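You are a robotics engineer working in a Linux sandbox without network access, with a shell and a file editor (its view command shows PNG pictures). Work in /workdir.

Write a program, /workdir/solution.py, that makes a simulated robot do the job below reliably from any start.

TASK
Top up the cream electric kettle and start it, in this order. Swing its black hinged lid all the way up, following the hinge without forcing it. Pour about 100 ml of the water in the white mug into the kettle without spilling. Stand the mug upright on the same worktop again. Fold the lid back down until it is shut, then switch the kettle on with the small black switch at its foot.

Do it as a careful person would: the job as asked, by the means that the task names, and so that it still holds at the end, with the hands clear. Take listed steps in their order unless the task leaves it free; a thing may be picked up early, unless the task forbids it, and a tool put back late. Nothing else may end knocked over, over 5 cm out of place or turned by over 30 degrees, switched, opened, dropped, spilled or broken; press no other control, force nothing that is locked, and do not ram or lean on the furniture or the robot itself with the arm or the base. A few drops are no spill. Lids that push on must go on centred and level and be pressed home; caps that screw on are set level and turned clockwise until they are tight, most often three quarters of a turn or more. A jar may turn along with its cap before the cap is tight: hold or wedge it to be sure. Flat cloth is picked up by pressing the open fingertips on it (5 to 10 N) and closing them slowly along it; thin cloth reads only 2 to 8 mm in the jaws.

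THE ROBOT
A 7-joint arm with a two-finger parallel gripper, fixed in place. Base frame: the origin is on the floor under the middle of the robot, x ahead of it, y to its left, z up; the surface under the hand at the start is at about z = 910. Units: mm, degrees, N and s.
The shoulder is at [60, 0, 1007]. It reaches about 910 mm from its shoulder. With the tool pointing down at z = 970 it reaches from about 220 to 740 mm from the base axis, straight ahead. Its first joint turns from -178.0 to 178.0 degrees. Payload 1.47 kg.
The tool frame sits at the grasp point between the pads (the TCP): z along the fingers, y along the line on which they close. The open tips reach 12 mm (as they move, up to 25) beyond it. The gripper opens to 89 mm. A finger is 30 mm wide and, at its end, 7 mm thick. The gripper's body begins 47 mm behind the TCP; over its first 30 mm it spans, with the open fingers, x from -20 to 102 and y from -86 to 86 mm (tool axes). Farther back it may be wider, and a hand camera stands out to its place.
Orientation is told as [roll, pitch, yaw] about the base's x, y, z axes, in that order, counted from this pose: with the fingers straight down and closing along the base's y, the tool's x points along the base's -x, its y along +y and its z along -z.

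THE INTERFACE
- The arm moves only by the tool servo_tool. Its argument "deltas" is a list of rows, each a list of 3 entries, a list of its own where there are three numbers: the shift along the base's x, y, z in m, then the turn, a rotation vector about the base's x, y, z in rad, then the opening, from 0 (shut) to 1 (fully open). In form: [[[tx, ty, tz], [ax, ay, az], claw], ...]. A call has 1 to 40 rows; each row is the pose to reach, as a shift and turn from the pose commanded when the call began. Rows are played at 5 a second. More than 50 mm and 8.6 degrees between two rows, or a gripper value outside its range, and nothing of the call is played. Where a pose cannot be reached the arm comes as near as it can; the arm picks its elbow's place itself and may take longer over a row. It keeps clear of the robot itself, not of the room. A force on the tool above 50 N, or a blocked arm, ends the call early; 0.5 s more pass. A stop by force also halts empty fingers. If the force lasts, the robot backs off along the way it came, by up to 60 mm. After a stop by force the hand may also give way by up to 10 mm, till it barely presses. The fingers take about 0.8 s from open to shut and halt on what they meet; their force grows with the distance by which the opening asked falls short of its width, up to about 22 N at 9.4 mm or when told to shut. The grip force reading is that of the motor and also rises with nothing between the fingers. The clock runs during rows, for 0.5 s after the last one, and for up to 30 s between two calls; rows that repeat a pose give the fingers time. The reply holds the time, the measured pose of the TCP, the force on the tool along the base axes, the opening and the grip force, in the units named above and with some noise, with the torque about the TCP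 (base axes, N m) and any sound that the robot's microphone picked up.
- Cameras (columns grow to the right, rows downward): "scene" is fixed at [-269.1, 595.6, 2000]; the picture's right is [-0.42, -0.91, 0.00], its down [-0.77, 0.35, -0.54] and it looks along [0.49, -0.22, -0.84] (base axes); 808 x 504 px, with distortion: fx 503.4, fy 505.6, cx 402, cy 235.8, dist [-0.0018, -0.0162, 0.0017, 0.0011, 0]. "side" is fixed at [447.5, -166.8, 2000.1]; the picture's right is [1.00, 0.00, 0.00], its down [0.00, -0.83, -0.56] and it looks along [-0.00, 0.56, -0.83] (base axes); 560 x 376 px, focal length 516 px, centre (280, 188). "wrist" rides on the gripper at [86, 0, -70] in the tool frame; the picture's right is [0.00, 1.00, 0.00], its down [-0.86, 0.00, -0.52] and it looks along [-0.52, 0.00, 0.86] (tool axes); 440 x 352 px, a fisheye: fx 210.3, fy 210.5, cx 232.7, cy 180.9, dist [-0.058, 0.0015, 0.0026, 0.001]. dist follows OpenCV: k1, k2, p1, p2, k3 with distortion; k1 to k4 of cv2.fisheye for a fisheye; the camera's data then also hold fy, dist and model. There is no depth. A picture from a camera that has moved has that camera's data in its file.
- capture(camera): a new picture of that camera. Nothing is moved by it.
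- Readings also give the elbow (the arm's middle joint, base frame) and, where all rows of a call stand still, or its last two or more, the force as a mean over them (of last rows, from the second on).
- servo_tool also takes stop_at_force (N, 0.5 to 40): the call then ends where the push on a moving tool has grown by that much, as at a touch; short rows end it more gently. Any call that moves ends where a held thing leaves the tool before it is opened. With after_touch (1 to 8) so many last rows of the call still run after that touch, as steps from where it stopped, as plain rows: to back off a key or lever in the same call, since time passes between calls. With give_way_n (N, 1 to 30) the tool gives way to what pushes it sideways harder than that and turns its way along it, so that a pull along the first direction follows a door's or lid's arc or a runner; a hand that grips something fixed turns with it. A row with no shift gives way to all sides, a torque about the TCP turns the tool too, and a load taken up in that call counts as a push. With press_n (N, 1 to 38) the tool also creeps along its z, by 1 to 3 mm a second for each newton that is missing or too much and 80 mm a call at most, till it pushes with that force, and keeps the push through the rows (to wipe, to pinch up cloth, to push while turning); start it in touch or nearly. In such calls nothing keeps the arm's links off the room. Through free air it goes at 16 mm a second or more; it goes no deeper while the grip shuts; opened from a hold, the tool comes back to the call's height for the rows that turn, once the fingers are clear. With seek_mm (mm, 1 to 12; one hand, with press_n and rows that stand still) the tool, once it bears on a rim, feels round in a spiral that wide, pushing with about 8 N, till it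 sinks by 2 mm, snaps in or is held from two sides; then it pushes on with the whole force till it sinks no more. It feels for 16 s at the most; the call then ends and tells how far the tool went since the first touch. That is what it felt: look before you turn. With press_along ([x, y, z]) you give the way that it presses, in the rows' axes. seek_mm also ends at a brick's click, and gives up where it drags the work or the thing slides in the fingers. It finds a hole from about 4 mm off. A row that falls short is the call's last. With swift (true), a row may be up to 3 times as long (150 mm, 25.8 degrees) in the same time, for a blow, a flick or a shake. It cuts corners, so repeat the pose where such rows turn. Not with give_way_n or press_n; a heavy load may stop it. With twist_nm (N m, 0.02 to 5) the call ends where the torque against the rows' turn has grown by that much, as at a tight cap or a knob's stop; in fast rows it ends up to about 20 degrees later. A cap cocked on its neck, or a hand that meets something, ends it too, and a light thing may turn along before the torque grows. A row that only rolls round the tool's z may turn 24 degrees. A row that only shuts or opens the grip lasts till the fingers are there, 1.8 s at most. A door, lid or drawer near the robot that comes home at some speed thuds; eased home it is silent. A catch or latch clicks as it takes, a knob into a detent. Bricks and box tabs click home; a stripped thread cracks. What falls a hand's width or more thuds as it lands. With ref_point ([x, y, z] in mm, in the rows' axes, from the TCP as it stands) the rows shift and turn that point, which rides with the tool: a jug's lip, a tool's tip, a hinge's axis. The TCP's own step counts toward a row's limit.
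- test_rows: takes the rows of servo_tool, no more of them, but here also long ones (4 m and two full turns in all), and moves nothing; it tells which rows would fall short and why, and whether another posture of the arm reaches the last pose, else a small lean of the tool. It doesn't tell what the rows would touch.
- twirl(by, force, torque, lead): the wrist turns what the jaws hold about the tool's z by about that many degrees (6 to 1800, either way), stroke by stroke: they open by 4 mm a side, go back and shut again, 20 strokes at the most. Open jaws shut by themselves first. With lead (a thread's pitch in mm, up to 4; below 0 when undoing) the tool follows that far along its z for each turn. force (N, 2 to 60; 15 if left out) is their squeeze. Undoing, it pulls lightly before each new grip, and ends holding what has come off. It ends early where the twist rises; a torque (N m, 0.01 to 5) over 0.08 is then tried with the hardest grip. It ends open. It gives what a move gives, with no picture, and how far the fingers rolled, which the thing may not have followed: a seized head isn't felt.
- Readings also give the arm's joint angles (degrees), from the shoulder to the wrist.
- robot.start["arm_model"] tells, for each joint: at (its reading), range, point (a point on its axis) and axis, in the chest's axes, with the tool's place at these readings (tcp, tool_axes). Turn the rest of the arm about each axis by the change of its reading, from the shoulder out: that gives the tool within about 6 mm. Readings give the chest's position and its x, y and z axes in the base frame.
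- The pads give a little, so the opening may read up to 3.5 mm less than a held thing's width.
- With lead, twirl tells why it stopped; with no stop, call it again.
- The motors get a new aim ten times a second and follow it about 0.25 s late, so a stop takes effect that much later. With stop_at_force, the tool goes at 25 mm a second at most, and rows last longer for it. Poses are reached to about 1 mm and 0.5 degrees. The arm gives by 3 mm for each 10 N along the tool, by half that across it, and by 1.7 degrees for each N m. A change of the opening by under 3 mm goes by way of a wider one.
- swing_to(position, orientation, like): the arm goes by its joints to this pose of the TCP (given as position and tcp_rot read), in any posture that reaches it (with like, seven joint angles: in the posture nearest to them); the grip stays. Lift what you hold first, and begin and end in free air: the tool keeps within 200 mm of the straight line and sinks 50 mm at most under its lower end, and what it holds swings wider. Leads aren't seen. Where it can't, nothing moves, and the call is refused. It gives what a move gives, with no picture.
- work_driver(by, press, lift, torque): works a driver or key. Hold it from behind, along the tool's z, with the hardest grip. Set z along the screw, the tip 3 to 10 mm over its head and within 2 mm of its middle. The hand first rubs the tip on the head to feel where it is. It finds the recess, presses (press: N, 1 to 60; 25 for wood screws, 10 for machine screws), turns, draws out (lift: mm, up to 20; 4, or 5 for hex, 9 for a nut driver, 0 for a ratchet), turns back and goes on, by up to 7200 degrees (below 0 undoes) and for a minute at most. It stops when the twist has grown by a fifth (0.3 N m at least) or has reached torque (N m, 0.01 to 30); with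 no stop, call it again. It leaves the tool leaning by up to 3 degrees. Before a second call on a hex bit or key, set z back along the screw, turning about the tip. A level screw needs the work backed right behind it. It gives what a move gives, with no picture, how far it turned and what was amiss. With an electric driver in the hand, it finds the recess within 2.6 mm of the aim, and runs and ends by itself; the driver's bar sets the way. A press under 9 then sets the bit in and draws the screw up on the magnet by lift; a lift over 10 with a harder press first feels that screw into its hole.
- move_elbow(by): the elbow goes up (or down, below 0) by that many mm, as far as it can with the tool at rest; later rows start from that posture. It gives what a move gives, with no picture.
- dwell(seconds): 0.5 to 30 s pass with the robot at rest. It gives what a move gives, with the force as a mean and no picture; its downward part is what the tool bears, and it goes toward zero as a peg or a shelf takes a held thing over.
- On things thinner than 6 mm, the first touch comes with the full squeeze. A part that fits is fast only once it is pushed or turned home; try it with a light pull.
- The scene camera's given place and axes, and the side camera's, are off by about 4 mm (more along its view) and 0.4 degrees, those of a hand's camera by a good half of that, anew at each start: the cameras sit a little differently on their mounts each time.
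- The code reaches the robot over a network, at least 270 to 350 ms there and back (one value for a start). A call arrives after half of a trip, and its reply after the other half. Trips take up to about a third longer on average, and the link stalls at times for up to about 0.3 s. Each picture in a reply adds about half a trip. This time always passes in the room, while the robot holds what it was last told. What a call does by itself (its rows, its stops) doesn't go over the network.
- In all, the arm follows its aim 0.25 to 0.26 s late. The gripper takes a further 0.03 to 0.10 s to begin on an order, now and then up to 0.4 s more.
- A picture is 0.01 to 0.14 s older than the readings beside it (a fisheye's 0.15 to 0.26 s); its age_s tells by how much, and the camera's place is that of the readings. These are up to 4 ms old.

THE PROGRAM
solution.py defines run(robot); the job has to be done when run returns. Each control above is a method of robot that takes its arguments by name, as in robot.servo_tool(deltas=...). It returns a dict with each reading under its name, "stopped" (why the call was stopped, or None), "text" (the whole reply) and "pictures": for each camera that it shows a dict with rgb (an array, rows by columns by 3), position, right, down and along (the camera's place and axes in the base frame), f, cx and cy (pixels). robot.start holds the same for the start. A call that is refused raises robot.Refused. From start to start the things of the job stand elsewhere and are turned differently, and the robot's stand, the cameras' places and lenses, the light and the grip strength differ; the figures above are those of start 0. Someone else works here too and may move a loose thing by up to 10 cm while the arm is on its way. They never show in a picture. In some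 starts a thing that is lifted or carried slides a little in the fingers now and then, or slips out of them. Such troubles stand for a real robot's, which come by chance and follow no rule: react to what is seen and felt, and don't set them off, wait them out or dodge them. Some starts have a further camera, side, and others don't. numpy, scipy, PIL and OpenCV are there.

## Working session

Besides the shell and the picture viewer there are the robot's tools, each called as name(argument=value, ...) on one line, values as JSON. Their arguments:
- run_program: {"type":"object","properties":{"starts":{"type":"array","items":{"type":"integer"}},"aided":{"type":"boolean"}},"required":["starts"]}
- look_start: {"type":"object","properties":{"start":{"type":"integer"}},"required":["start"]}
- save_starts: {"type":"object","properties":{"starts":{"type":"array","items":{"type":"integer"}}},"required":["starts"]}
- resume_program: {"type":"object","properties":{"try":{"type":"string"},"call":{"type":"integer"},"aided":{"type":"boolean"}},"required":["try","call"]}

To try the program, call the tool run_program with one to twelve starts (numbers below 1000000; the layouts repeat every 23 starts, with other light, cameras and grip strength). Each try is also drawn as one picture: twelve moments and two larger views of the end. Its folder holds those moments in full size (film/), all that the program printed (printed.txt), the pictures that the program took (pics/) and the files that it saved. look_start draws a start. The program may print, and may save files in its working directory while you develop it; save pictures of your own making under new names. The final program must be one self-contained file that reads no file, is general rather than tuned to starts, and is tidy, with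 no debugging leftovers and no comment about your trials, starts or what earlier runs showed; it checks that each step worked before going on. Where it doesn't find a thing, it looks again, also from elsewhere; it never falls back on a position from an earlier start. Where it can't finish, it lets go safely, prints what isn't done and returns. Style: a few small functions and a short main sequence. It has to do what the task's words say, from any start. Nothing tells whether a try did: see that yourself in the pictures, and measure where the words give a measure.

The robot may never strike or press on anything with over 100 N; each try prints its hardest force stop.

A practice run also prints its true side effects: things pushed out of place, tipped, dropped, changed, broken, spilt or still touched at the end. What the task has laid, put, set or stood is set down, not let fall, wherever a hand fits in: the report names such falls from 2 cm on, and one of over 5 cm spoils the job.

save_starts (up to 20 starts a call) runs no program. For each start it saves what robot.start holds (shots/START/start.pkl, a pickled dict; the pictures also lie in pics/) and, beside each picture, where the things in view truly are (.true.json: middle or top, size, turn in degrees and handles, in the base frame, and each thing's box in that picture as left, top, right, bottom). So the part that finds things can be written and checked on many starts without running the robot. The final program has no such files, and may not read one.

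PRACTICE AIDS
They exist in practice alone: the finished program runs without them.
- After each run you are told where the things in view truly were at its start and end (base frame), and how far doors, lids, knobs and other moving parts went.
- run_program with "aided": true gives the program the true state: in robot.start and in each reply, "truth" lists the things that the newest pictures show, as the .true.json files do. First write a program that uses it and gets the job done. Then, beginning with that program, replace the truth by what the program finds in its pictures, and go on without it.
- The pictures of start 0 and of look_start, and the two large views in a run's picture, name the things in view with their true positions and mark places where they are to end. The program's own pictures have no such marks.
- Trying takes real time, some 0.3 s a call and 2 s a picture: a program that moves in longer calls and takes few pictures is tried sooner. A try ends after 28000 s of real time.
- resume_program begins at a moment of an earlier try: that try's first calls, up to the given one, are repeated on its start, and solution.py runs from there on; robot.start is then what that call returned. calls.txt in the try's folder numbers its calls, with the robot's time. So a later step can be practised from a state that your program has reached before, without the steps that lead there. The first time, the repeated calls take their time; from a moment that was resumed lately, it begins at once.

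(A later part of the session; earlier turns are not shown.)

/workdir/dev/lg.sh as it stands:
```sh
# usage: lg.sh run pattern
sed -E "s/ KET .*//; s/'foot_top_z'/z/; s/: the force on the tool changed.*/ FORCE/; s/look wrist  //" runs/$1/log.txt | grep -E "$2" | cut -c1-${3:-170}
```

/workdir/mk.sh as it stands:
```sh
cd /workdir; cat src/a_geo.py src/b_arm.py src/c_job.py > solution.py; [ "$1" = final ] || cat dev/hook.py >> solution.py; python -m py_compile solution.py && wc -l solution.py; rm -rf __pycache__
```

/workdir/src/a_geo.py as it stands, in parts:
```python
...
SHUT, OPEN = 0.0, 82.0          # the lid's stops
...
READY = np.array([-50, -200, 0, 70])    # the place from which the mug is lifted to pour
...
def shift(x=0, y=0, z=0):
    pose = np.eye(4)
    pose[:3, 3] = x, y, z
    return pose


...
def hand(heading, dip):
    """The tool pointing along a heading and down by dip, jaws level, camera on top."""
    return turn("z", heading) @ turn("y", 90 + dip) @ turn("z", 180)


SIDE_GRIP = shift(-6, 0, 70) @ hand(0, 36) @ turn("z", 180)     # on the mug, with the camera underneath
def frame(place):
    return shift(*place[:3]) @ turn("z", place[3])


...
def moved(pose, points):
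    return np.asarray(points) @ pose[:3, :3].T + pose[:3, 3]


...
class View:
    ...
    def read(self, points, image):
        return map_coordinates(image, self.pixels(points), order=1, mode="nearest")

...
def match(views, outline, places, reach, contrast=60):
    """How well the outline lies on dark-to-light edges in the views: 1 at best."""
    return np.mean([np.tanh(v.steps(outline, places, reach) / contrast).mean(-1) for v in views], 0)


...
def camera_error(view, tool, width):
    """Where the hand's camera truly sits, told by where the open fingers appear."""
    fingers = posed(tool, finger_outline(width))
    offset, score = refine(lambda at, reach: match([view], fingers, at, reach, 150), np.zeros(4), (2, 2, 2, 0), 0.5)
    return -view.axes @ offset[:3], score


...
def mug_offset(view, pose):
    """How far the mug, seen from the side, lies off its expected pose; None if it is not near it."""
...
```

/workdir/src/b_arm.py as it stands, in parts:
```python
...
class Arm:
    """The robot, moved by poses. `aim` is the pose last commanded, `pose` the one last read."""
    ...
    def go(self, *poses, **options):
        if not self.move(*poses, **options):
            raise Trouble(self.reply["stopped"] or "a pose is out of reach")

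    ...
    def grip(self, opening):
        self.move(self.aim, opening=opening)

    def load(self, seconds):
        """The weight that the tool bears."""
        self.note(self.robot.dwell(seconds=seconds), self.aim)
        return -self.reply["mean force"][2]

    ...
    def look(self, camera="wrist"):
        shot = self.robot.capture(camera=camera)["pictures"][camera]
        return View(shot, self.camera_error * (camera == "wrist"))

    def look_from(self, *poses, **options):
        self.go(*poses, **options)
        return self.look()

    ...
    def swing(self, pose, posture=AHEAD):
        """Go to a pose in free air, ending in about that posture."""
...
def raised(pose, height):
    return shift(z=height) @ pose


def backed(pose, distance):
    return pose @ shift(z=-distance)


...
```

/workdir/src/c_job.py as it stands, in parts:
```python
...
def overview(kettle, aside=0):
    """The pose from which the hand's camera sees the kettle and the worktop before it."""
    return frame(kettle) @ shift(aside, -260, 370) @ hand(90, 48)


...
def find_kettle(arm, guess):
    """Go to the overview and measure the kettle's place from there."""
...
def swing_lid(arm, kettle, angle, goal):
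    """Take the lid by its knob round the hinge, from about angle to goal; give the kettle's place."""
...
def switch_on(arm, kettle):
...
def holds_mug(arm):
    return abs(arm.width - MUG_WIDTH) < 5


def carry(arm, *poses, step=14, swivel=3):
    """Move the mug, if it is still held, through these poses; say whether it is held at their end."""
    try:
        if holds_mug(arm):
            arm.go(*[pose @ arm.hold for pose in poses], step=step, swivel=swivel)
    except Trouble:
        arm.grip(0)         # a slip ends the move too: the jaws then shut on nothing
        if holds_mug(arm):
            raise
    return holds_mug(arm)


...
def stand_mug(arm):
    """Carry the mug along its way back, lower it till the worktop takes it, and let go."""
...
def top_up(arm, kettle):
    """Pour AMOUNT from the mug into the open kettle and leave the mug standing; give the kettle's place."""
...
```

resume_program(try="024_start46001", call=58, aided=true)

```text
start 46001: the program ran to its end; ended at 177 s after 44 calls; force stops 0; side effects: clean mug tipped; spilled 132 ml or g; spilled 7 ml, which were soaked up; something was spilt; picture: runs/029_start46001/film.png
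truly, at the start (base frame, mm): kettle lid middle [534.0, 499.0, 1125.0], turned to -0.0 degrees (shut 0.0, open 82.0); white mug middle [319.0, 284.0, 957.0], turned 100.0 degrees; kettle middle [554.0, 479.0, 1024.0], turned -45.0 degrees; right wash counter worktop top [396.0, 506.0, 910.0], turned -45.0 degrees; kettle switch middle [503.0, 393.0, 948.0], turned to 0.0 degrees (shut 0.0, open 14.0); teaspoon middle [445.0, 191.0, 917.0], turned 45.0 degrees
truly, at the end (base frame, mm): kettle lid middle [570.0, 464.0, 1182.0], turned to 82.0 degrees (shut 0.0, open 82.0); white mug middle [375.0, 464.0, 941.0], turned -4.0 degrees; kettle middle [554.0, 479.0, 1024.0], turned -45.0 degrees; right wash counter worktop top [396.0, 506.0, 910.0], turned -45.0 degrees; kettle switch middle [503.0, 393.0, 948.0], turned to 0.0 degrees (shut 0.0, open 14.0); striped dish cloth middle [172.0, 495.0, 911.0]; top wash counter drawer middle [391.0, 422.0, 787.0], slid to 0.0 (shut 0.0, open 475.0); teapot lid middle [370.0, 719.0, 1039.0], turned -45.0 degrees; teaspoon middle [445.0, 191.0, 917.0], turned 45.0 degrees; teapot middle [367.0, 721.0, 969.0], turned -45.0 degrees; kettle base middle [532.0, 501.0, 921.0], turned -45.0 degrees
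truly, parts that move: kettle lid turns from 0 (shut) to 82 (open) degrees: -0 at the start, -0 to 82 on the way, 82 at the end; kettle switch turns from 0 (shut) to 14 (open) degrees: 0 at the start, 0 to 0 on the way, 0 at the end; top wash counter drawer slides from 0 (shut) to 475 (open) mm: 0 at the start, 0 to 0 on the way, 0 at the end; second wash counter drawer slides from 0 (shut) to 475 (open) mm: 0 at the start, 0 to 0 on the way, 0 at the end
find_mug(arm, kettle)
                 ~~~~~~~~^^^^^^^^^^^^^
  File "solution.py", line 587, in find_mug
    raise Trouble("no upright mug is in sight")
<run_path>.Trouble: no upright mug is in sight
```

```bash
cd /workdir && sh dev/lg.sh 029_start46001 "." 300 | head -48
```

```text
#0 __init__ 109.2 e [0.0 0.0 0.0] q 61 -16 9 127 -58 57 -86 F -0.1 -0.6 1.5 T 0.01 0.12 0.0 w 0.1 stopped in row 10: the held thing left the tool; the commanded pose is now the measured one |stopped in row 10: the held thing left the tool; the commanded pose is now the measured one 
#1 grip 110.5 e [-0.5 -0.2 -2.0] q 61 -16 9 127 -57 57 -86 F -0.05 0.23 -0.17 T 0.01 0.02 0.02 w 0.1  
#2 stand_mug/grip 112.6 e [-0.5 -0.2 -2.0] q 61 -16 9 127 -57 57 -86 F 0.03 0.07 0.14 T 0.04 -0.01 0.01 w 88.7  
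#3 look_from 115.1 e [-0.6 0.1 -1.7] q 65 -22 15 124 -51 68 -89 F 0.3 0.3 -0.4 T -0.02 0.04 -0.01 w 88.7  
#4  MUG [357.0 465.3 894.0] -4.0 in tool [111.6 66.7 201.9] {'tilt': 89, z: [879.0, 1002.0]}
     mug_offset -> None
#5  121.6 e [-0.3 -0.5 -1.6] q 54 2 1 87 0 91 10 F -0.5 0.4 0.5 T -0.01 -0.01 0.0 w 88.7  
#6 survey/swing 123.4 e [-0.3 0.5 0.1] q 45 -34 3 114 -1 58 3 F 0.5 0.0 -0.1 T 0.0 -0.01 0.02 w 88.7  
#7 survey/grip 124.7 e [-0.2 0.5 0.0] q 45 -34 3 114 -1 58 3 F 0.01 0.04 -0.15 T 0.02 0.02 0.01 w 88.7  
#8  MUG [357.0 465.3 894.0] -4.0 in tool [-136.9 -85.7 334.3] {'tilt': 89, z: [879.0, 1002.0]}
     fit_kettle -> ([531.3 501.6 907.9 -44.9] 0.21)
#9 survey/swing 126.3 e [0.2 0.3 0.1] q 45 -34 2 115 -1 57 3 F 0.3 0.1 0.5 T 0.0 -0.02 0.0 w 88.7  
#10 survey/grip 127.6 e [0.2 0.3 0.4] q 45 -34 2 115 -1 57 3 F 0.08 0.14 -0.03 T 0.01 -0.01 -0.01 w 88.7  
#11  MUG [357.0 465.3 894.0] -4.0 in tool [-134.4 -84.8 332.6] {'tilt': 89, z: [879.0, 1002.0]}
     spot_mug -> [206.1 451.6 907.9 47.5]
#12 find_mug/look_from 131.3 e [-1.1 0.4 -0.1] q 59 -28 25 127 9 61 8 F 0.2 1.1 0.2 T 0.02 -0.01 0.02 w 88.7  
#13  MUG [357.0 465.3 894.0] -4.0 in tool [80.6 268.2 181.2] {'tilt': 89, z: [879.0, 1002.0]}
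#14 find_mug/look_from 134.1 e [1.2 -1.7 0.1] q 53 -25 1 127 7 61 -21 F 0.5 0.6 -0.5 T 0.03 -0.03 -0.01 w 88.7  
#15  MUG [357.0 465.3 894.0] -4.0 in tool [82.6 45.5 181.7] {'tilt': 89, z: [879.0, 1002.0]}
#16 find_mug/look_from 136.3 e [0.3 -0.9 -0.1] q 57 -31 12 135 10 50 -8 F 0.2 -0.8 -0.1 T -0.02 0.0 0.03 w 88.7  
#17  MUG [357.0 465.3 894.0] -4.0 in tool [46.2 156.8 171.9] {'tilt': 89, z: [879.0, 1002.0]}
     fit_mug -> ([209.5 453.6 909.5 46.1] 0.05)
     handle_yaw -> (-123 0.07)
#18 survey/swing 138.7 e [0.7 -0.7 1.0] q 44 -31 -13 111 4 58 -15 F -0.3 -0.1 0.2 T -0.03 0.0 0.03 w 88.7  
#19 survey/grip 139.9 e [-0.5 -0.3 0.2] q 44 -31 -12 112 4 58 -15 F -0.21 0.09 0.22 T -0.02 0.0 -0.01 w 88.7  
#20  MUG [357.0 465.3 894.0] -4.0 in tool [-131.4 -214.3 333.9] {'tilt': 89, z: [879.0, 1002.0]}
     spot_mug -> [156.5 515.1 907.9 47.5]
#21 find_mug/look_from 144.4 e [0.4 0.2 -0.2] q 59 -19 31 119 8 59 8 F 0.6 -0.6 -0.6 T 0.03 0.0 -0.01 w 88.7  
#22  MUG [357.0 465.3 894.0] -4.0 in tool [11.9 333.9 157.8] {'tilt': 89, z: [879.0, 1002.0]}
#23 find_mug/look_from 147.3 e [0.2 -1.4 0.5] q 51 -17 11 119 10 60 -21 F 1.2 0.3 -0.3 T 0.03 0.0 0.02 w 88.7  
#24  MUG [357.0 465.3 894.0] -4.0 in tool [12.7 113.7 159.2] {'tilt': 89, z: [879.0, 1002.0]}
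#25 find_mug/look_from 149.6 e [-1.4 -0.5 0.2] q 57 -21 20 127 10 48 -8 F 0.0 0.6 0.0 T 0.02 0.0 0.01 w 88.7  
#26  MUG [357.0 465.3 894.0] -4.0 in tool [-20.8 225.2 141.9] {'tilt': 89, z: [879.0, 1002.0]}
     fit_mug -> ([162.0 512.2 913.0 26.8] 0.00)
     handle_yaw -> (156 0.12)
#27 survey/swing 152.6 e [0.0 -0.4 -0.5] q 46 -29 18 109 -5 59 20 F -0.3 0.1 -0.3 T -0.02 -0.03 -0.03 w 88.7  
#28 survey/grip 154.6 e [0.0 -0.3 -0.5] q 46 -29 18 109 -5 59 20 F 0.05 -0.02 0.01 T 0.01 -0.02 0.02 w 88.7  
#29  MUG [357.0 465.3 894.0] -4.0 in tool [-132.5 45.1 332.9] {'tilt': 89, z: [879.0, 1002.0]}
     spot_mug -> [446.9 246.9 907.9 47.5]
#30 find_mug/look_from 157.7 e [0.1 -0.7 -1.6] q 41 -29 8 130 -1 62 17 F 0.0 1.0 0.5 T 0.01 -0.04 -0.02 w 88.7  
#31  MUG [357.0 465.3 894.0] -4.0 in tool [75.3 -112.7 177.0] {'tilt': 89, z: [879.0, 1002.0]}
#32 find_mug/look_from 160.5 e [-0.4 -0.8 -0.7] q 35 -30 -16 130 -5 62 -12 F 0.0 0.8 -0.8 T -0.03 0.0 -0.01 w 88.7  
#33  MUG [357.0 465.3 894.0] -4.0 in tool [75.0 -332.6 177.7] {'tilt': 89, z: [879.0, 1002.0]}
#34 find_mug/look_from 162.7 e [-1.3 0.1 -0.6] q 38 -33 -5 138 -4 50 3 F -0.5 -0.2 0.1 T 0.01 -0.02 0.01 w 88.7  
#35  MUG [357.0 465.3 894.0] -4.0 in tool [38.9 -221.0 168.9] {'tilt': 89, z: [879.0, 1002.0]}
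     fit_mug -> ([447.3 246.0 908.2 46.2] 0.16)
     handle_yaw -> (-102 0.23)
#36 survey/swing 165.7 e [0.7 -0.4 -0.4] q 44 -34 3 114 0 57 2 F 0.2 0.5 1.6 T -0.02 0.03 -0.01 w 88.7  
```

View /workdir/runs/029_start46001/film.png

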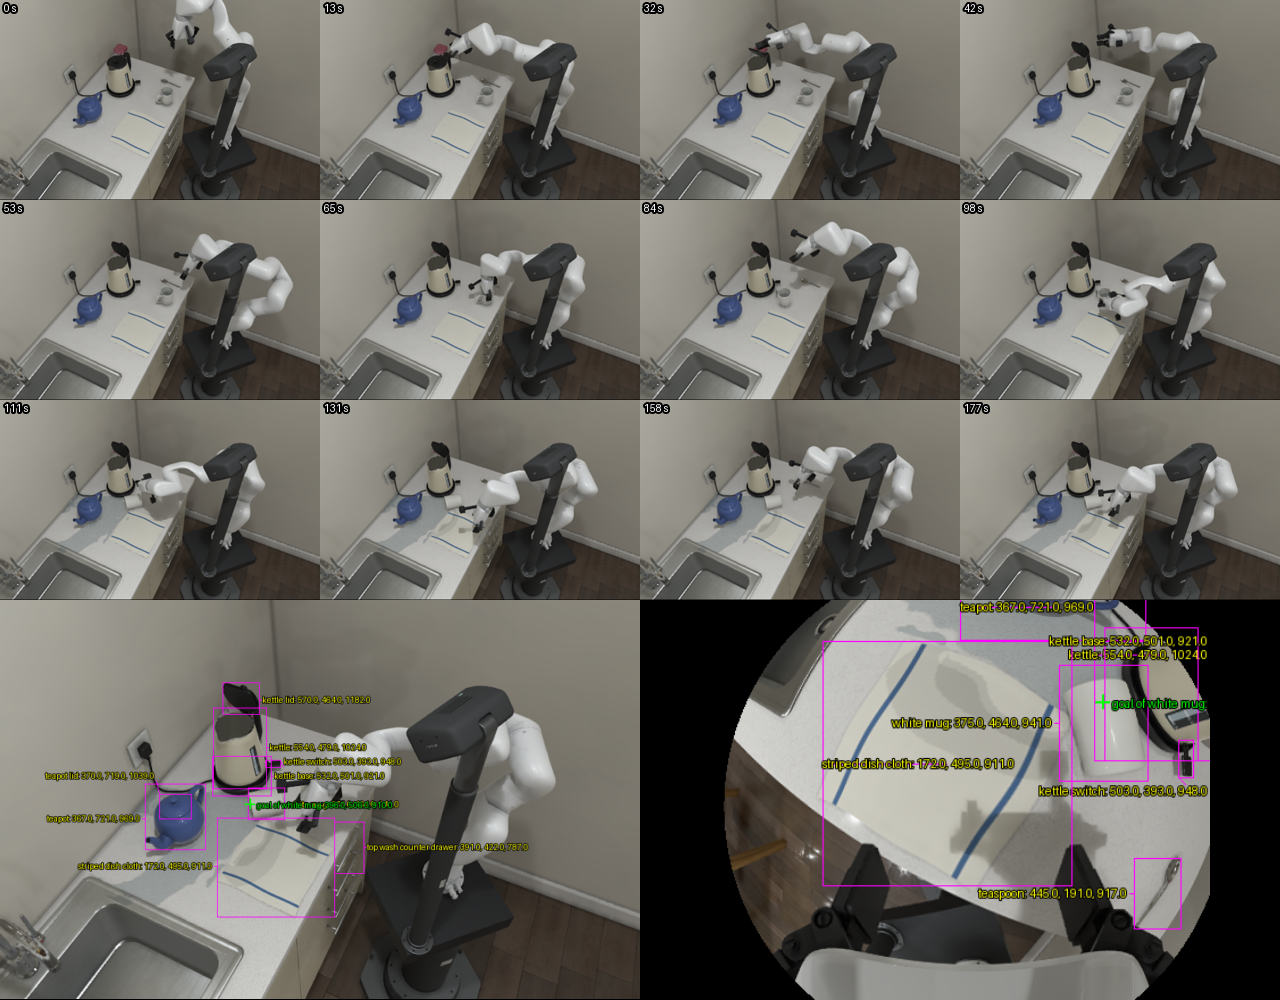

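```bash
cd /workdir && python - <<'E'
import re,glob,numpy as np
for f in sorted(glob.glob('runs/02[0-5]_*/log.txt')):
    rows=[]
    for l in open(f):
        m=re.match(r'#(\d+) (\S+) .* w ([\d.]+) .*HELD \[(\S+) (\S+) (\S+)\] tilt (\S+)',l)
        if m: rows.append((int(m[1]),m[2],float(m[3]),np.array([float(m[k]) for k in (4,5,6)])))
    out=[]
    for a,b in zip(rows,rows[1:]):
        if b[1]=='take_mug/grip': continue
        d=b[3]-a[3]
        if np.linalg.norm(d)>2.5: out.append('%s#%d %s w%.1f'%(b[1].split('/')[0],b[0],np.round(d).astype(int).tolist(),b[2]))
    print(f.split('/')[1],'; '.join(out))
E
```

```text
020_start100 
021_start100 
022_start105 take_mug#36 [-4, -1, 20] w79.6; pour#59 [2, 1, 4] w77.4
022_start108 
022_start109 
022_start110 
022_start111 shift_mug#39 [1, -2, 3] w77.0; pour#61 [0, -1, 8] w77.2; pour#65 [0, 0, 3] w77.5
022_start112 
022_start113 
022_start114 
023_start109 
023_start119 
023_start131 
024_start138003 
024_start230005 
024_start345006 pour#61 [0, 2, 2] w77.2
024_start46000 shift_mug#40 [-19, -3, 20] w77.9
024_start460007 
024_start46001 
024_start575009 
024_start690014 shift_mug#40 [1, 2, 19] w78.3
024_start805018 shift_mug#41 [1, -1, 8] w79.0
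024_start92002 shift_mug#39 [0, 0, 4] w79.3
025_start460007 pour_from#77 [7, 1, 2] w77.5; stand_mug#88 [4, 0, 3] w77.7
025_start46001 pour#62 [2, -1, 5] w77.6; stand_mug#71 [3, 0, 2] w77.6
025_start7001 
025_start7002 
025_start7003 
025_start7004 
```

```bash
cd /workdir && python - <<'E'
p='src/c_job.py'; s=open(p).read()
old="""        if holds_mug(arm):
            raise
    return holds_mug(arm)
"""
new="""        if holds_mug(arm):
            raise
        print("The mug slipped out of the fingers; water may have been spilt.")
    return holds_mug(arm)
"""
assert s.count(old)==1
open(p,'w').write(s.replace(old,new))
E
tail -12 runs/028_start1023/calls.txt
cat src/a_geo.py src/b_arm.py src/c_job.py > solution.py && cat >> solution.py <<'E'

def run(robot):
    arm = Arm(robot); arm.opening = 0.0
    kettle = np.array([602.5, 501.0, 910.5, -45.0])
    stance = frame([*moved(frame(kettle), READY[:3]), kettle[3] + 50])
    arm.hold, arm.worktop, arm.way_back = SIDE_GRIP, 910.5, [raised(stance, 30)]
    arm.grip(0)
    stand_mug(arm)
    over = stance @ shift(-20, 0, 230)
    mug_offset(arm.look_from(backed(arm.aim, 80), step=12), stance)
    arm.go(raised(arm.aim, 50), over @ hand(150, 90), over @ hand(40, 90))
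    kettle = top_up(arm, find_kettle(arm, get_ready_again(arm, kettle)))
    switch_on(arm, swing_lid(arm, kettle, OPEN, SHUT))

def get_ready_again(arm, kettle):
    arm.swing(overview(kettle)); arm.load(0.5)
    arm.camera_error = camera_error(arm.look(), arm.pose, arm.width)[0]
    return kettle
E
cat dev/hook.py >> solution.py
```

```text
55 102.3 s servo_tool
56 103.9 s servo_tool
57 105.6 s servo_tool
58 105.9 s capture
59 107.5 s servo_tool
60 107.9 s capture
61 109.5 s servo_tool
62 109.9 s capture
63 111.5 s servo_tool
64 111.8 s capture
65 114.2 s servo_tool
66 114.5 s capture
```

resume_program(try="028_start1023", call=66, aided=true)

```text
start 1023: the program ran to its end; ended at 294 s after 78 calls; force stops 0; side effects: spilled 11 ml or g; clean mug was dropped, not set down; something was spilt; picture: runs/030_start1023/film.png
truly, at the start (base frame, mm): kettle lid middle [605.0, 499.0, 1125.0], turned to -0.0 degrees (shut 0.0, open 82.0); white mug middle [479.0, 291.0, 957.0], turned -123.0 degrees; kettle middle [625.0, 479.0, 1024.0], turned -45.0 degrees; right wash counter worktop top [467.0, 506.0, 910.0], turned -45.0 degrees; kettle switch middle [573.0, 393.0, 948.0], turned to 0.0 degrees (shut 0.0, open 14.0)
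truly, at the end (base frame, mm): kettle lid middle [606.0, 499.0, 1125.0], turned to -0.0 degrees (shut 0.0, open 82.0); white mug middle [439.0, 397.0, 957.0], turned 24.0 degrees; kettle middle [625.0, 478.0, 1024.0], turned -45.0 degrees; right wash counter worktop top [467.0, 506.0, 910.0], turned -45.0 degrees; kettle switch middle [574.0, 394.0, 939.0], turned to 14.0 degrees (shut 0.0, open 14.0); teaspoon middle [516.0, 191.0, 917.0], turned 45.0 degrees; striped dish cloth middle [243.0, 495.0, 911.0]; kettle base middle [602.0, 501.0, 921.0], turned -45.0 degrees
truly, parts that move: kettle lid turns from 0 (shut) to 82 (open) degrees: -0 at the start, -0 to 82 on the way, -0 at the end; kettle switch turns from 0 (shut) to 14 (open) degrees: 0 at the start, 0 to 14 on the way, 14 at the end; top wash counter drawer slides from 0 (shut) to 475 (open) mm: 0 at the start, 0 to 0 on the way, 0 at the end; second wash counter drawer slides from 0 (shut) to 475 (open) mm: 0 at the start, 0 to 0 on the way, 0 at the end
Poured about 103 ml.
```

```bash
cd /workdir && sh mk.sh final && diff solution.py dev/solution_026.py; python -c "print([(s,s%23) for s in range(2012,2024)])"
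```

```text
771 solution.py
603d602
<         print("The mug slipped out of the fingers; water may have been spilt.")
[(2012, 11), (2013, 12), (2014, 13), (2015, 14), (2016, 15), (2017, 16), (2018, 17), (2019, 18), (2020, 19), (2021, 20), (2022, 21), (2023, 22)]
```

run_program(starts=[2012,2013,2014,2015,2016,2017,2018,2019,2020,2021,2022,2023], aided=false)

```text
start 2012: the program ran to its end; ended at 253 s after 113 calls; force stops 0; side effects: none; picture: runs/031_start2012/film.png
truly, at the start (base frame, mm): kettle lid middle [605.0, 499.0, 1125.0], turned to -0.0 degrees (shut 0.0, open 82.0); white mug middle [479.0, 291.0, 957.0], turned -123.0 degrees; kettle middle [625.0, 479.0, 1024.0], turned -45.0 degrees; right wash counter worktop top [467.0, 506.0, 910.0], turned -45.0 degrees; kettle switch middle [573.0, 393.0, 948.0], turned to 0.0 degrees (shut 0.0, open 14.0)
truly, at the end (base frame, mm): kettle lid middle [606.0, 499.0, 1125.0], turned to -0.0 degrees (shut 0.0, open 82.0); white mug middle [441.0, 403.0, 957.0], turned 24.0 degrees; kettle middle [626.0, 479.0, 1024.0], turned -44.0 degrees; right wash counter worktop top [467.0, 506.0, 910.0], turned -45.0 degrees; kettle switch middle [576.0, 394.0, 939.0], turned to 14.0 degrees (shut 0.0, open 14.0); teaspoon middle [516.0, 191.0, 917.0], turned 45.0 degrees; kettle base middle [602.0, 501.0, 921.0], turned -45.0 degrees; striped dish cloth middle [243.0, 495.0, 911.0]
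truly, parts that move: kettle lid turns from 0 (shut) to 82 (open) degrees: -0 at the start, -0 to 82 on the way, -0 at the end; kettle switch turns from 0 (shut) to 14 (open) degrees: 0 at the start, 0 to 14 on the way, 14 at the end; top wash counter drawer slides from 0 (shut) to 475 (open) mm: 0 at the start, 0 to 0 on the way, 0 at the end; second wash counter drawer slides from 0 (shut) to 475 (open) mm: 0 at the start, 0 to 0 on the way, 0 at the end
Poured about 96 ml.

start 2013: the program ran to its end; ended at 240 s after 110 calls; force stops 0; side effects: none; picture: runs/031_start2013/film.png
truly, at the start (base frame, mm): kettle lid middle [499.0, 463.0, 1125.0], turned to -0.0 degrees (shut 0.0, open 82.0); white mug middle [357.0, 365.0, 957.0], turned 27.0 degrees; kettle middle [518.0, 443.0, 1024.0], turned -45.0 degrees; right wash counter worktop top [361.0, 471.0, 910.0], turned -45.0 degrees; kettle switch middle [467.0, 358.0, 948.0], turned to 0.0 degrees (shut 0.0, open 14.0)
truly, at the end (base frame, mm): kettle lid middle [500.0, 464.0, 1125.0], turned to -0.0 degrees (shut 0.0, open 82.0); white mug middle [335.0, 366.0, 957.0], turned 25.0 degrees; kettle middle [520.0, 444.0, 1024.0], turned -45.0 degrees; right wash counter worktop top [361.0, 471.0, 910.0], turned -45.0 degrees; kettle switch middle [469.0, 359.0, 939.0], turned to 14.0 degrees (shut 0.0, open 14.0); teaspoon middle [410.0, 156.0, 917.0], turned 45.0 degrees; kettle base middle [496.0, 466.0, 921.0], turned -45.0 degrees; striped dish cloth middle [137.0, 460.0, 911.0]
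truly, parts that move: kettle lid turns from 0 (shut) to 82 (open) degrees: -0 at the start, -0 to 82 on the way, -0 at the end; kettle switch turns from 0 (shut) to 14 (open) degrees: 0 at the start, 0 to 14 on the way, 14 at the end; top wash counter drawer slides from 0 (shut) to 475 (open) mm: 0 at the start, 0 to 0 on the way, 0 at the end
Poured about 106 ml.

start 2014: the program ran to its end; ended at 246 s after 111 calls; force stops 0; side effects: none; picture: runs/031_start2014/film.png
truly, at the start (base frame, mm): kettle lid middle [534.0, 569.0, 1125.0], turned to -0.0 degrees (shut 0.0, open 82.0); white mug middle [342.0, 347.0, 957.0], turned 153.0 degrees; kettle middle [554.0, 549.0, 1024.0], turned -45.0 degrees; right wash counter worktop top [396.0, 577.0, 910.0], turned -45.0 degrees; kettle switch middle [503.0, 464.0, 948.0], turned to 0.0 degrees (shut 0.0, open 14.0)
truly, at the end (base frame, mm): kettle lid middle [535.0, 569.0, 1125.0], turned to -0.0 degrees (shut 0.0, open 82.0); white mug middle [368.0, 479.0, 957.0], turned 29.0 degrees; kettle middle [554.0, 549.0, 1024.0], turned -46.0 degrees; right wash counter worktop top [396.0, 577.0, 910.0], turned -45.0 degrees; kettle switch middle [502.0, 465.0, 939.0], turned to 14.0 degrees (shut 0.0, open 14.0); teaspoon middle [445.0, 262.0, 917.0], turned 45.0 degrees; striped dish cloth middle [172.0, 566.0, 911.0]; kettle base middle [532.0, 572.0, 921.0], turned -45.0 degrees
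truly, parts that move: kettle lid turns from 0 (shut) to 82 (open) degrees: -0 at the start, -0 to 82 on the way, -0 at the end; kettle switch turns from 0 (shut) to 14 (open) degrees: 0 at the start, 0 to 14 on the way, 14 at the end; top wash counter drawer slides from 0 (shut) to 475 (open) mm: 0 at the start, 0 to 0 on the way, 0 at the end; second wash counter drawer slides from 0 (shut) to 475 (open) mm: 0 at the start, 0 to 0 on the way, 0 at the end
Poured about 101 ml.

start 2015: the program ran to its end; ended at 250 s after 114 calls; force stops 0; side effects: none; picture: runs/031_start2015/film.png
truly, at the start (base frame, mm): kettle lid middle [499.0, 534.0, 1125.0], turned to -0.0 degrees (shut 0.0, open 82.0); white mug middle [331.0, 373.0, 957.0], turned -64.0 degrees; kettle middle [518.0, 514.0, 1024.0], turned -45.0 degrees; right wash counter worktop top [361.0, 541.0, 910.0], turned -45.0 degrees; kettle switch middle [467.0, 429.0, 948.0], turned to 0.0 degrees (shut 0.0, open 14.0); teaspoon middle [410.0, 226.0, 917.0], turned 45.0 degrees
truly, at the end (base frame, mm): kettle lid middle [500.0, 533.0, 1125.0], turned to -0.0 degrees (shut 0.0, open 82.0); white mug middle [334.0, 443.0, 957.0], turned 28.0 degrees; kettle middle [519.0, 513.0, 1024.0], turned -45.0 degrees; right wash counter worktop top [361.0, 541.0, 910.0], turned -45.0 degrees; kettle switch middle [469.0, 428.0, 939.0], turned to 14.0 degrees (shut 0.0, open 14.0); teaspoon middle [410.0, 226.0, 917.0], turned 45.0 degrees; kettle base middle [496.0, 536.0, 921.0], turned -45.0 degrees; striped dish cloth middle [137.0, 530.0, 911.0]
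truly, parts that move: kettle lid turns from 0 (shut) to 82 (open) degrees: -0 at the start, -0 to 82 on the way, -0 at the end; kettle switch turns from 0 (shut) to 14 (open) degrees: 0 at the start, 0 to 14 on the way, 14 at the end; top wash counter drawer slides from 0 (shut) to 475 (open) mm: 0 at the start, 0 to 0 on the way, 0 at the end; second wash counter drawer slides from 0 (shut) to 475 (open) mm: 0 at the start, 0 to 0 on the way, 0 at the end
Poured about 100 ml.

start 2016: the program ran to its end; ended at 245 s after 112 calls; force stops 0; side effects: none; picture: runs/031_start2016/film.png
truly, at the start (base frame, mm): kettle lid middle [570.0, 463.0, 1125.0], turned to -0.0 degrees (shut 0.0, open 82.0); white mug middle [422.0, 353.0, 957.0], turned 96.0 degrees; kettle middle [589.0, 443.0, 1024.0], turned -45.0 degrees; right wash counter worktop top [432.0, 471.0, 910.0], turned -45.0 degrees; kettle switch middle [538.0, 358.0, 948.0], turned to 0.0 degrees (shut 0.0, open 14.0); teaspoon middle [481.0, 156.0, 917.0], turned 45.0 degrees
truly, at the end (base frame, mm): kettle lid middle [570.0, 463.0, 1125.0], turned to -0.0 degrees (shut 0.0, open 82.0); white mug middle [407.0, 366.0, 957.0], turned 25.0 degrees; kettle middle [590.0, 443.0, 1024.0], turned -44.0 degrees; right wash counter worktop top [432.0, 471.0, 910.0], turned -45.0 degrees; kettle switch middle [540.0, 359.0, 938.0], turned to 14.0 degrees (shut 0.0, open 14.0); teaspoon middle [481.0, 156.0, 917.0], turned 45.0 degrees; kettle base middle [567.0, 466.0, 921.0], turned -45.0 degrees; striped dish cloth middle [207.0, 460.0, 911.0]
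truly, parts that move: kettle lid turns from 0 (shut) to 82 (open) degrees: -0 at the start, -0 to 82 on the way, -0 at the end; kettle switch turns from 0 (shut) to 14 (open) degrees: 0 at the start, 0 to 14 on the way, 14 at the end; top wash counter drawer slides from 0 (shut) to 475 (open) mm: 0 at the start, 0 to 0 on the way, 0 at the end; second wash counter drawer slides from 0 (shut) to 475 (open) mm: 0 at the start, 0 to 0 on the way, 0 at the end
Poured about 107 ml.

start 2017: the program ran to its end; ended at 247 s after 110 calls; force stops 0; side effects: none; picture: runs/031_start2017/film.png
truly, at the start (base frame, mm): kettle lid middle [464.0, 499.0, 1125.0], turned to -0.0 degrees (shut 0.0, open 82.0); white mug middle [225.0, 302.0, 957.0], turned -85.0 degrees; kettle middle [483.0, 479.0, 1024.0], turned -45.0 degrees; right wash counter worktop top [325.0, 506.0, 910.0], turned -45.0 degrees; kettle switch middle [432.0, 393.0, 948.0], turned to 0.0 degrees (shut 0.0, open 14.0); teaspoon middle [375.0, 191.0, 917.0], turned 45.0 degrees
truly, at the end (base frame, mm): kettle lid middle [464.0, 498.0, 1125.0], turned to -0.0 degrees (shut 0.0, open 82.0); white mug middle [304.0, 401.0, 957.0], turned 25.0 degrees; kettle middle [483.0, 478.0, 1024.0], turned -45.0 degrees; right wash counter worktop top [325.0, 506.0, 910.0], turned -45.0 degrees; kettle switch middle [433.0, 394.0, 939.0], turned to 14.0 degrees (shut 0.0, open 14.0); teaspoon middle [375.0, 191.0, 917.0], turned 45.0 degrees; kettle base middle [461.0, 501.0, 921.0], turned -45.0 degrees; striped dish cloth middle [101.0, 495.0, 911.0]
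truly, parts that move: kettle lid turns from 0 (shut) to 82 (open) degrees: -0 at the start, -0 to 82 on the way, -0 at the end; kettle switch turns from 0 (shut) to 14 (open) degrees: 0 at the start, 0 to 14 on the way, 14 at the end; top wash counter drawer slides from 0 (shut) to 475 (open) mm: 0 at the start, 0 to 0 on the way, 0 at the end; second wash counter drawer slides from 0 (shut) to 475 (open) mm: 0 at the start, 0 to 0 on the way, 0 at the end
Poured about 100 ml.

start 2018: the program ran to its end; ended at 250 s after 113 calls; force stops 0; side effects: none; picture: runs/031_start2018/film.png
truly, at the start (base frame, mm): kettle lid middle [499.0, 534.0, 1125.0], turned to -0.0 degrees (shut 0.0, open 82.0); white mug middle [283.0, 306.0, 957.0], turned 76.0 degrees; kettle middle [518.0, 514.0, 1024.0], turned -45.0 degrees; right wash counter worktop top [361.0, 541.0, 910.0], turned -45.0 degrees; kettle switch middle [467.0, 429.0, 948.0], turned to 0.0 degrees (shut 0.0, open 14.0)
truly, at the end (base frame, mm): kettle lid middle [500.0, 534.0, 1125.0], turned to -0.0 degrees (shut 0.0, open 82.0); white mug middle [338.0, 440.0, 957.0], turned 23.0 degrees; kettle middle [519.0, 514.0, 1024.0], turned -45.0 degrees; right wash counter worktop top [361.0, 541.0, 910.0], turned -45.0 degrees; kettle switch middle [468.0, 430.0, 939.0], turned to 14.0 degrees (shut 0.0, open 14.0); teaspoon middle [410.0, 226.0, 917.0], turned 45.0 degrees; striped dish cloth middle [137.0, 530.0, 911.0]; kettle base middle [496.0, 536.0, 921.0], turned -45.0 degrees
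truly, parts that move: kettle lid turns from 0 (shut) to 82 (open) degrees: -0 at the start, -0 to 82 on the way, -0 at the end; kettle switch turns from 0 (shut) to 14 (open) degrees: 0 at the start, 0 to 14 on the way, 14 at the end; top wash counter drawer slides from 0 (shut) to 475 (open) mm: 0 at the start, 0 to 0 on the way, 0 at the end; second wash counter drawer slides from 0 (shut) to 475 (open) mm: 0 at the start, 0 to 0 on the way, 0 at the end
Poured about 101 ml.

start 2019: the program ran to its end; ended at 251 s after 110 calls; force stops 0; side effects: none; picture: runs/031_start2019/film.png
truly, at the start (base frame, mm): kettle lid middle [605.0, 499.0, 1125.0], turned to -0.0 degrees (shut 0.0, open 82.0); white mug middle [498.0, 307.0, 957.0], turned -160.0 degrees; kettle middle [625.0, 478.0, 1024.0], turned -45.0 degrees; right wash counter worktop top [467.0, 506.0, 910.0], turned -45.0 degrees; kettle switch middle [573.0, 393.0, 948.0], turned to 0.0 degrees (shut 0.0, open 14.0)
truly, at the end (base frame, mm): kettle lid middle [605.0, 499.0, 1125.0], turned to -0.0 degrees (shut 0.0, open 82.0); white mug middle [443.0, 402.0, 957.0], turned 24.0 degrees; kettle middle [625.0, 478.0, 1024.0], turned -45.0 degrees; right wash counter worktop top [467.0, 506.0, 910.0], turned -45.0 degrees; kettle switch middle [574.0, 394.0, 938.0], turned to 14.0 degrees (shut 0.0, open 14.0); teaspoon middle [516.0, 191.0, 917.0], turned 45.0 degrees; kettle base middle [602.0, 501.0, 921.0], turned -45.0 degrees; striped dish cloth middle [243.0, 495.0, 911.0]
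truly, parts that move: kettle lid turns from 0 (shut) to 82 (open) degrees: -0 at the start, -0 to 82 on the way, -0 at the end; kettle switch turns from 0 (shut) to 14 (open) degrees: 0 at the start, 0 to 14 on the way, 14 at the end; top wash counter drawer slides from 0 (shut) to 475 (open) mm: 0 at the start, 0 to 0 on the way, 0 at the end; second wash counter drawer slides from 0 (shut) to 475 (open) mm: 0 at the start, 0 to 0 on the way, 0 at the end
Poured about 107 ml.

start 2020: the program ran to its end; ended at 254 s after 114 calls; force stops 0; side effects: none; picture: runs/031_start2020/film.png
truly, at the start (base frame, mm): kettle lid middle [534.0, 499.0, 1125.0], turned to -0.0 degrees (shut 0.0, open 82.0); white mug middle [311.0, 372.0, 957.0], turned -150.0 degrees; kettle middle [554.0, 479.0, 1024.0], turned -45.0 degrees; right wash counter worktop top [396.0, 506.0, 910.0], turned -45.0 degrees; kettle switch middle [503.0, 393.0, 948.0], turned to 0.0 degrees (shut 0.0, open 14.0)
truly, at the end (base frame, mm): kettle lid middle [535.0, 498.0, 1125.0], turned to -0.0 degrees (shut 0.0, open 82.0); white mug middle [367.0, 406.0, 957.0], turned 26.0 degrees; kettle middle [555.0, 478.0, 1024.0], turned -45.0 degrees; right wash counter worktop top [396.0, 506.0, 910.0], turned -45.0 degrees; kettle switch middle [504.0, 394.0, 939.0], turned to 14.0 degrees (shut 0.0, open 14.0); teaspoon middle [445.0, 191.0, 917.0], turned 45.0 degrees; kettle base middle [532.0, 501.0, 921.0], turned -45.0 degrees; striped dish cloth middle [172.0, 495.0, 911.0]
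truly, parts that move: kettle lid turns from 0 (shut) to 82 (open) degrees: -0 at the start, -0 to 82 on the way, -0 at the end; kettle switch turns from 0 (shut) to 14 (open) degrees: 0 at the start, 0 to 14 on the way, 14 at the end; top wash counter drawer slides from 0 (shut) to 475 (open) mm: 0 at the start, 0 to 0 on the way, 0 at the end; second wash counter drawer slides from 0 (shut) to 475 (open) mm: 0 at the start, 0 to 0 on the way, 0 at the end
Poured about 116 ml.

start 2021: the program ran to its end; ended at 254 s after 111 calls; force stops 0; side effects: none; picture: runs/031_start2021/film.png
truly, at the start (base frame, mm): kettle lid middle [570.0, 463.0, 1125.0], turned to -0.0 degrees (shut 0.0, open 82.0); white mug middle [409.0, 375.0, 957.0], turned -112.0 degrees; kettle middle [589.0, 443.0, 1024.0], turned -45.0 degrees; right wash counter worktop top [432.0, 471.0, 910.0], turned -45.0 degrees; kettle switch middle [538.0, 358.0, 948.0], turned to 0.0 degrees (shut 0.0, open 14.0)
truly, at the end (base frame, mm): kettle lid middle [570.0, 463.0, 1125.0], turned to -0.0 degrees (shut 0.0, open 82.0); white mug middle [409.0, 367.0, 957.0], turned 25.0 degrees; kettle middle [590.0, 443.0, 1024.0], turned -44.0 degrees; right wash counter worktop top [432.0, 471.0, 910.0], turned -45.0 degrees; kettle switch middle [540.0, 358.0, 938.0], turned to 14.0 degrees (shut 0.0, open 14.0); teaspoon middle [481.0, 156.0, 917.0], turned 45.0 degrees; kettle base middle [567.0, 466.0, 921.0], turned -45.0 degrees; striped dish cloth middle [207.0, 460.0, 911.0]
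truly, parts that move: kettle lid turns from 0 (shut) to 82 (open) degrees: -0 at the start, -0 to 82 on the way, -0 at the end; kettle switch turns from 0 (shut) to 14 (open) degrees: 0 at the start, 0 to 14 on the way, 14 at the end; top wash counter drawer slides from 0 (shut) to 475 (open) mm: 0 at the start, 0 to 0 on the way, 0 at the end
Poured about 101 ml.

start 2022: the program ran to its end; ended at 243 s after 111 calls; force stops 0; side effects: none; picture: runs/031_start2022/film.png
truly, at the start (base frame, mm): kettle lid middle [534.0, 499.0, 1125.0], turned to -0.0 degrees (shut 0.0, open 82.0); white mug middle [334.0, 380.0, 957.0], turned 94.0 degrees; kettle middle [554.0, 479.0, 1024.0], turned -45.0 degrees; right wash counter worktop top [396.0, 506.0, 910.0], turned -45.0 degrees; kettle switch middle [503.0, 393.0, 948.0], turned to 0.0 degrees (shut 0.0, open 14.0)
truly, at the end (base frame, mm): kettle lid middle [535.0, 499.0, 1125.0], turned to -0.0 degrees (shut 0.0, open 82.0); white mug middle [372.0, 404.0, 957.0], turned 27.0 degrees; kettle middle [555.0, 479.0, 1024.0], turned -44.0 degrees; right wash counter worktop top [396.0, 506.0, 910.0], turned -45.0 degrees; kettle switch middle [505.0, 394.0, 939.0], turned to 14.0 degrees (shut 0.0, open 14.0); teaspoon middle [445.0, 191.0, 917.0], turned 45.0 degrees; kettle base middle [532.0, 501.0, 921.0], turned -45.0 degrees; striped dish cloth middle [172.0, 495.0, 911.0]
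truly, parts that move: kettle lid turns from 0 (shut) to 82 (open) degrees: -0 at the start, -0 to 82 on the way, -0 at the end; kettle switch turns from 0 (shut) to 14 (open) degrees: 0 at the start, 0 to 14 on the way, 14 at the end; top wash counter drawer slides from 0 (shut) to 475 (open) mm: 0 at the start, 0 to 0 on the way, 0 at the end; second wash counter drawer slides from 0 (shut) to 475 (open) mm: 0 at the start, 0 to 0 on the way, 0 at the end
Poured about 107 ml.

start 2023: the program ran to its end; ended at 245 s after 111 calls; force stops 0; side effects: none; picture: runs/031_start2023/film.png
truly, at the start (base frame, mm): kettle lid middle [499.0, 463.0, 1125.0], turned to -0.0 degrees (shut 0.0, open 82.0); white mug middle [340.0, 280.0, 957.0], turned -17.0 degrees; kettle middle [518.0, 443.0, 1024.0], turned -45.0 degrees; right wash counter worktop top [361.0, 471.0, 910.0], turned -45.0 degrees; kettle switch middle [467.0, 358.0, 948.0], turned to 0.0 degrees (shut 0.0, open 14.0)
truly, at the end (base frame, mm): kettle lid middle [500.0, 463.0, 1125.0], turned to -0.0 degrees (shut 0.0, open 82.0); white mug middle [337.0, 367.0, 957.0], turned 26.0 degrees; kettle middle [519.0, 443.0, 1024.0], turned -45.0 degrees; right wash counter worktop top [361.0, 471.0, 910.0], turned -45.0 degrees; kettle switch middle [469.0, 358.0, 938.0], turned to 14.0 degrees (shut 0.0, open 14.0); teaspoon middle [410.0, 156.0, 917.0], turned 45.0 degrees; kettle base middle [496.0, 465.0, 921.0], turned -45.0 degrees; striped dish cloth middle [137.0, 460.0, 911.0]
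truly, parts that move: kettle lid turns from 0 (shut) to 82 (open) degrees: -0 at the start, -0 to 82 on the way, -0 at the end; kettle switch turns from 0 (shut) to 14 (open) degrees: 0 at the start, 0 to 14 on the way, 14 at the end
Poured about 103 ml.
```

View /workdir/runs/031_start2020/film.png

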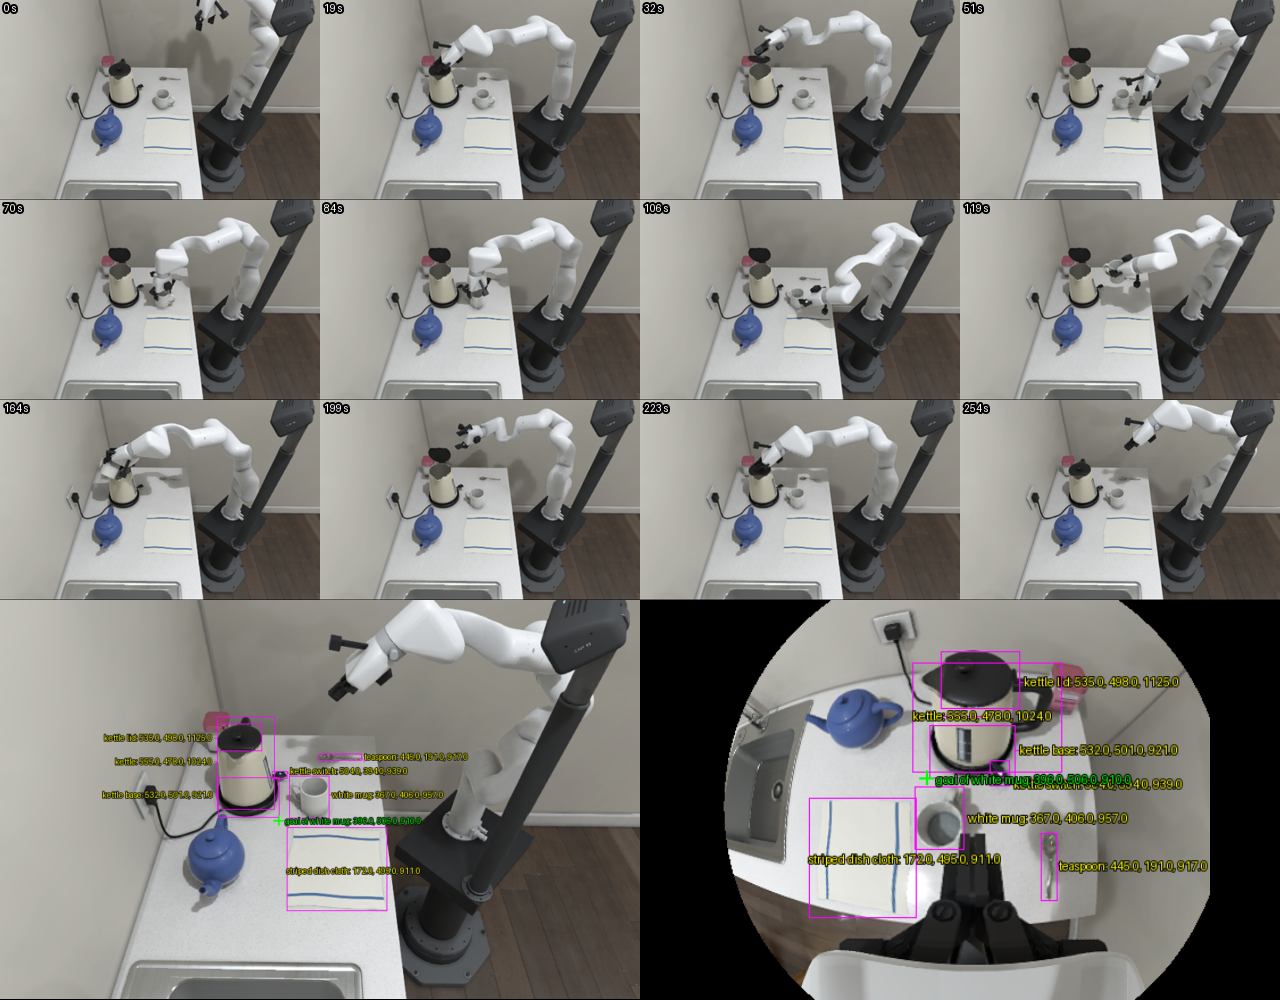

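```bash
cd /workdir && cmp solution.py runs/031_start2020/solution.py && echo same; grep -nE "truth|pickle|open\(|hook|import " solution.py; cat runs/026_*/printed.txt runs/031_*/printed.txt | grep -oE "about [0-9]+" | awk '{s+=$2;q+=$2*$2;n++} END{print n, s/n, sqrt(q/n-(s/n)^2)}'; python -m pyflakes solution.py 2>&1 | head -3
```

```text
same
7:import contextlib
8:import itertools
10:import cv2
11:import numpy as np
12:from scipy.ndimage import map_coordinates
13:from scipy.spatial.transform import Rotation
23 103 4.61566
python3.13: No module named pyflakes
```

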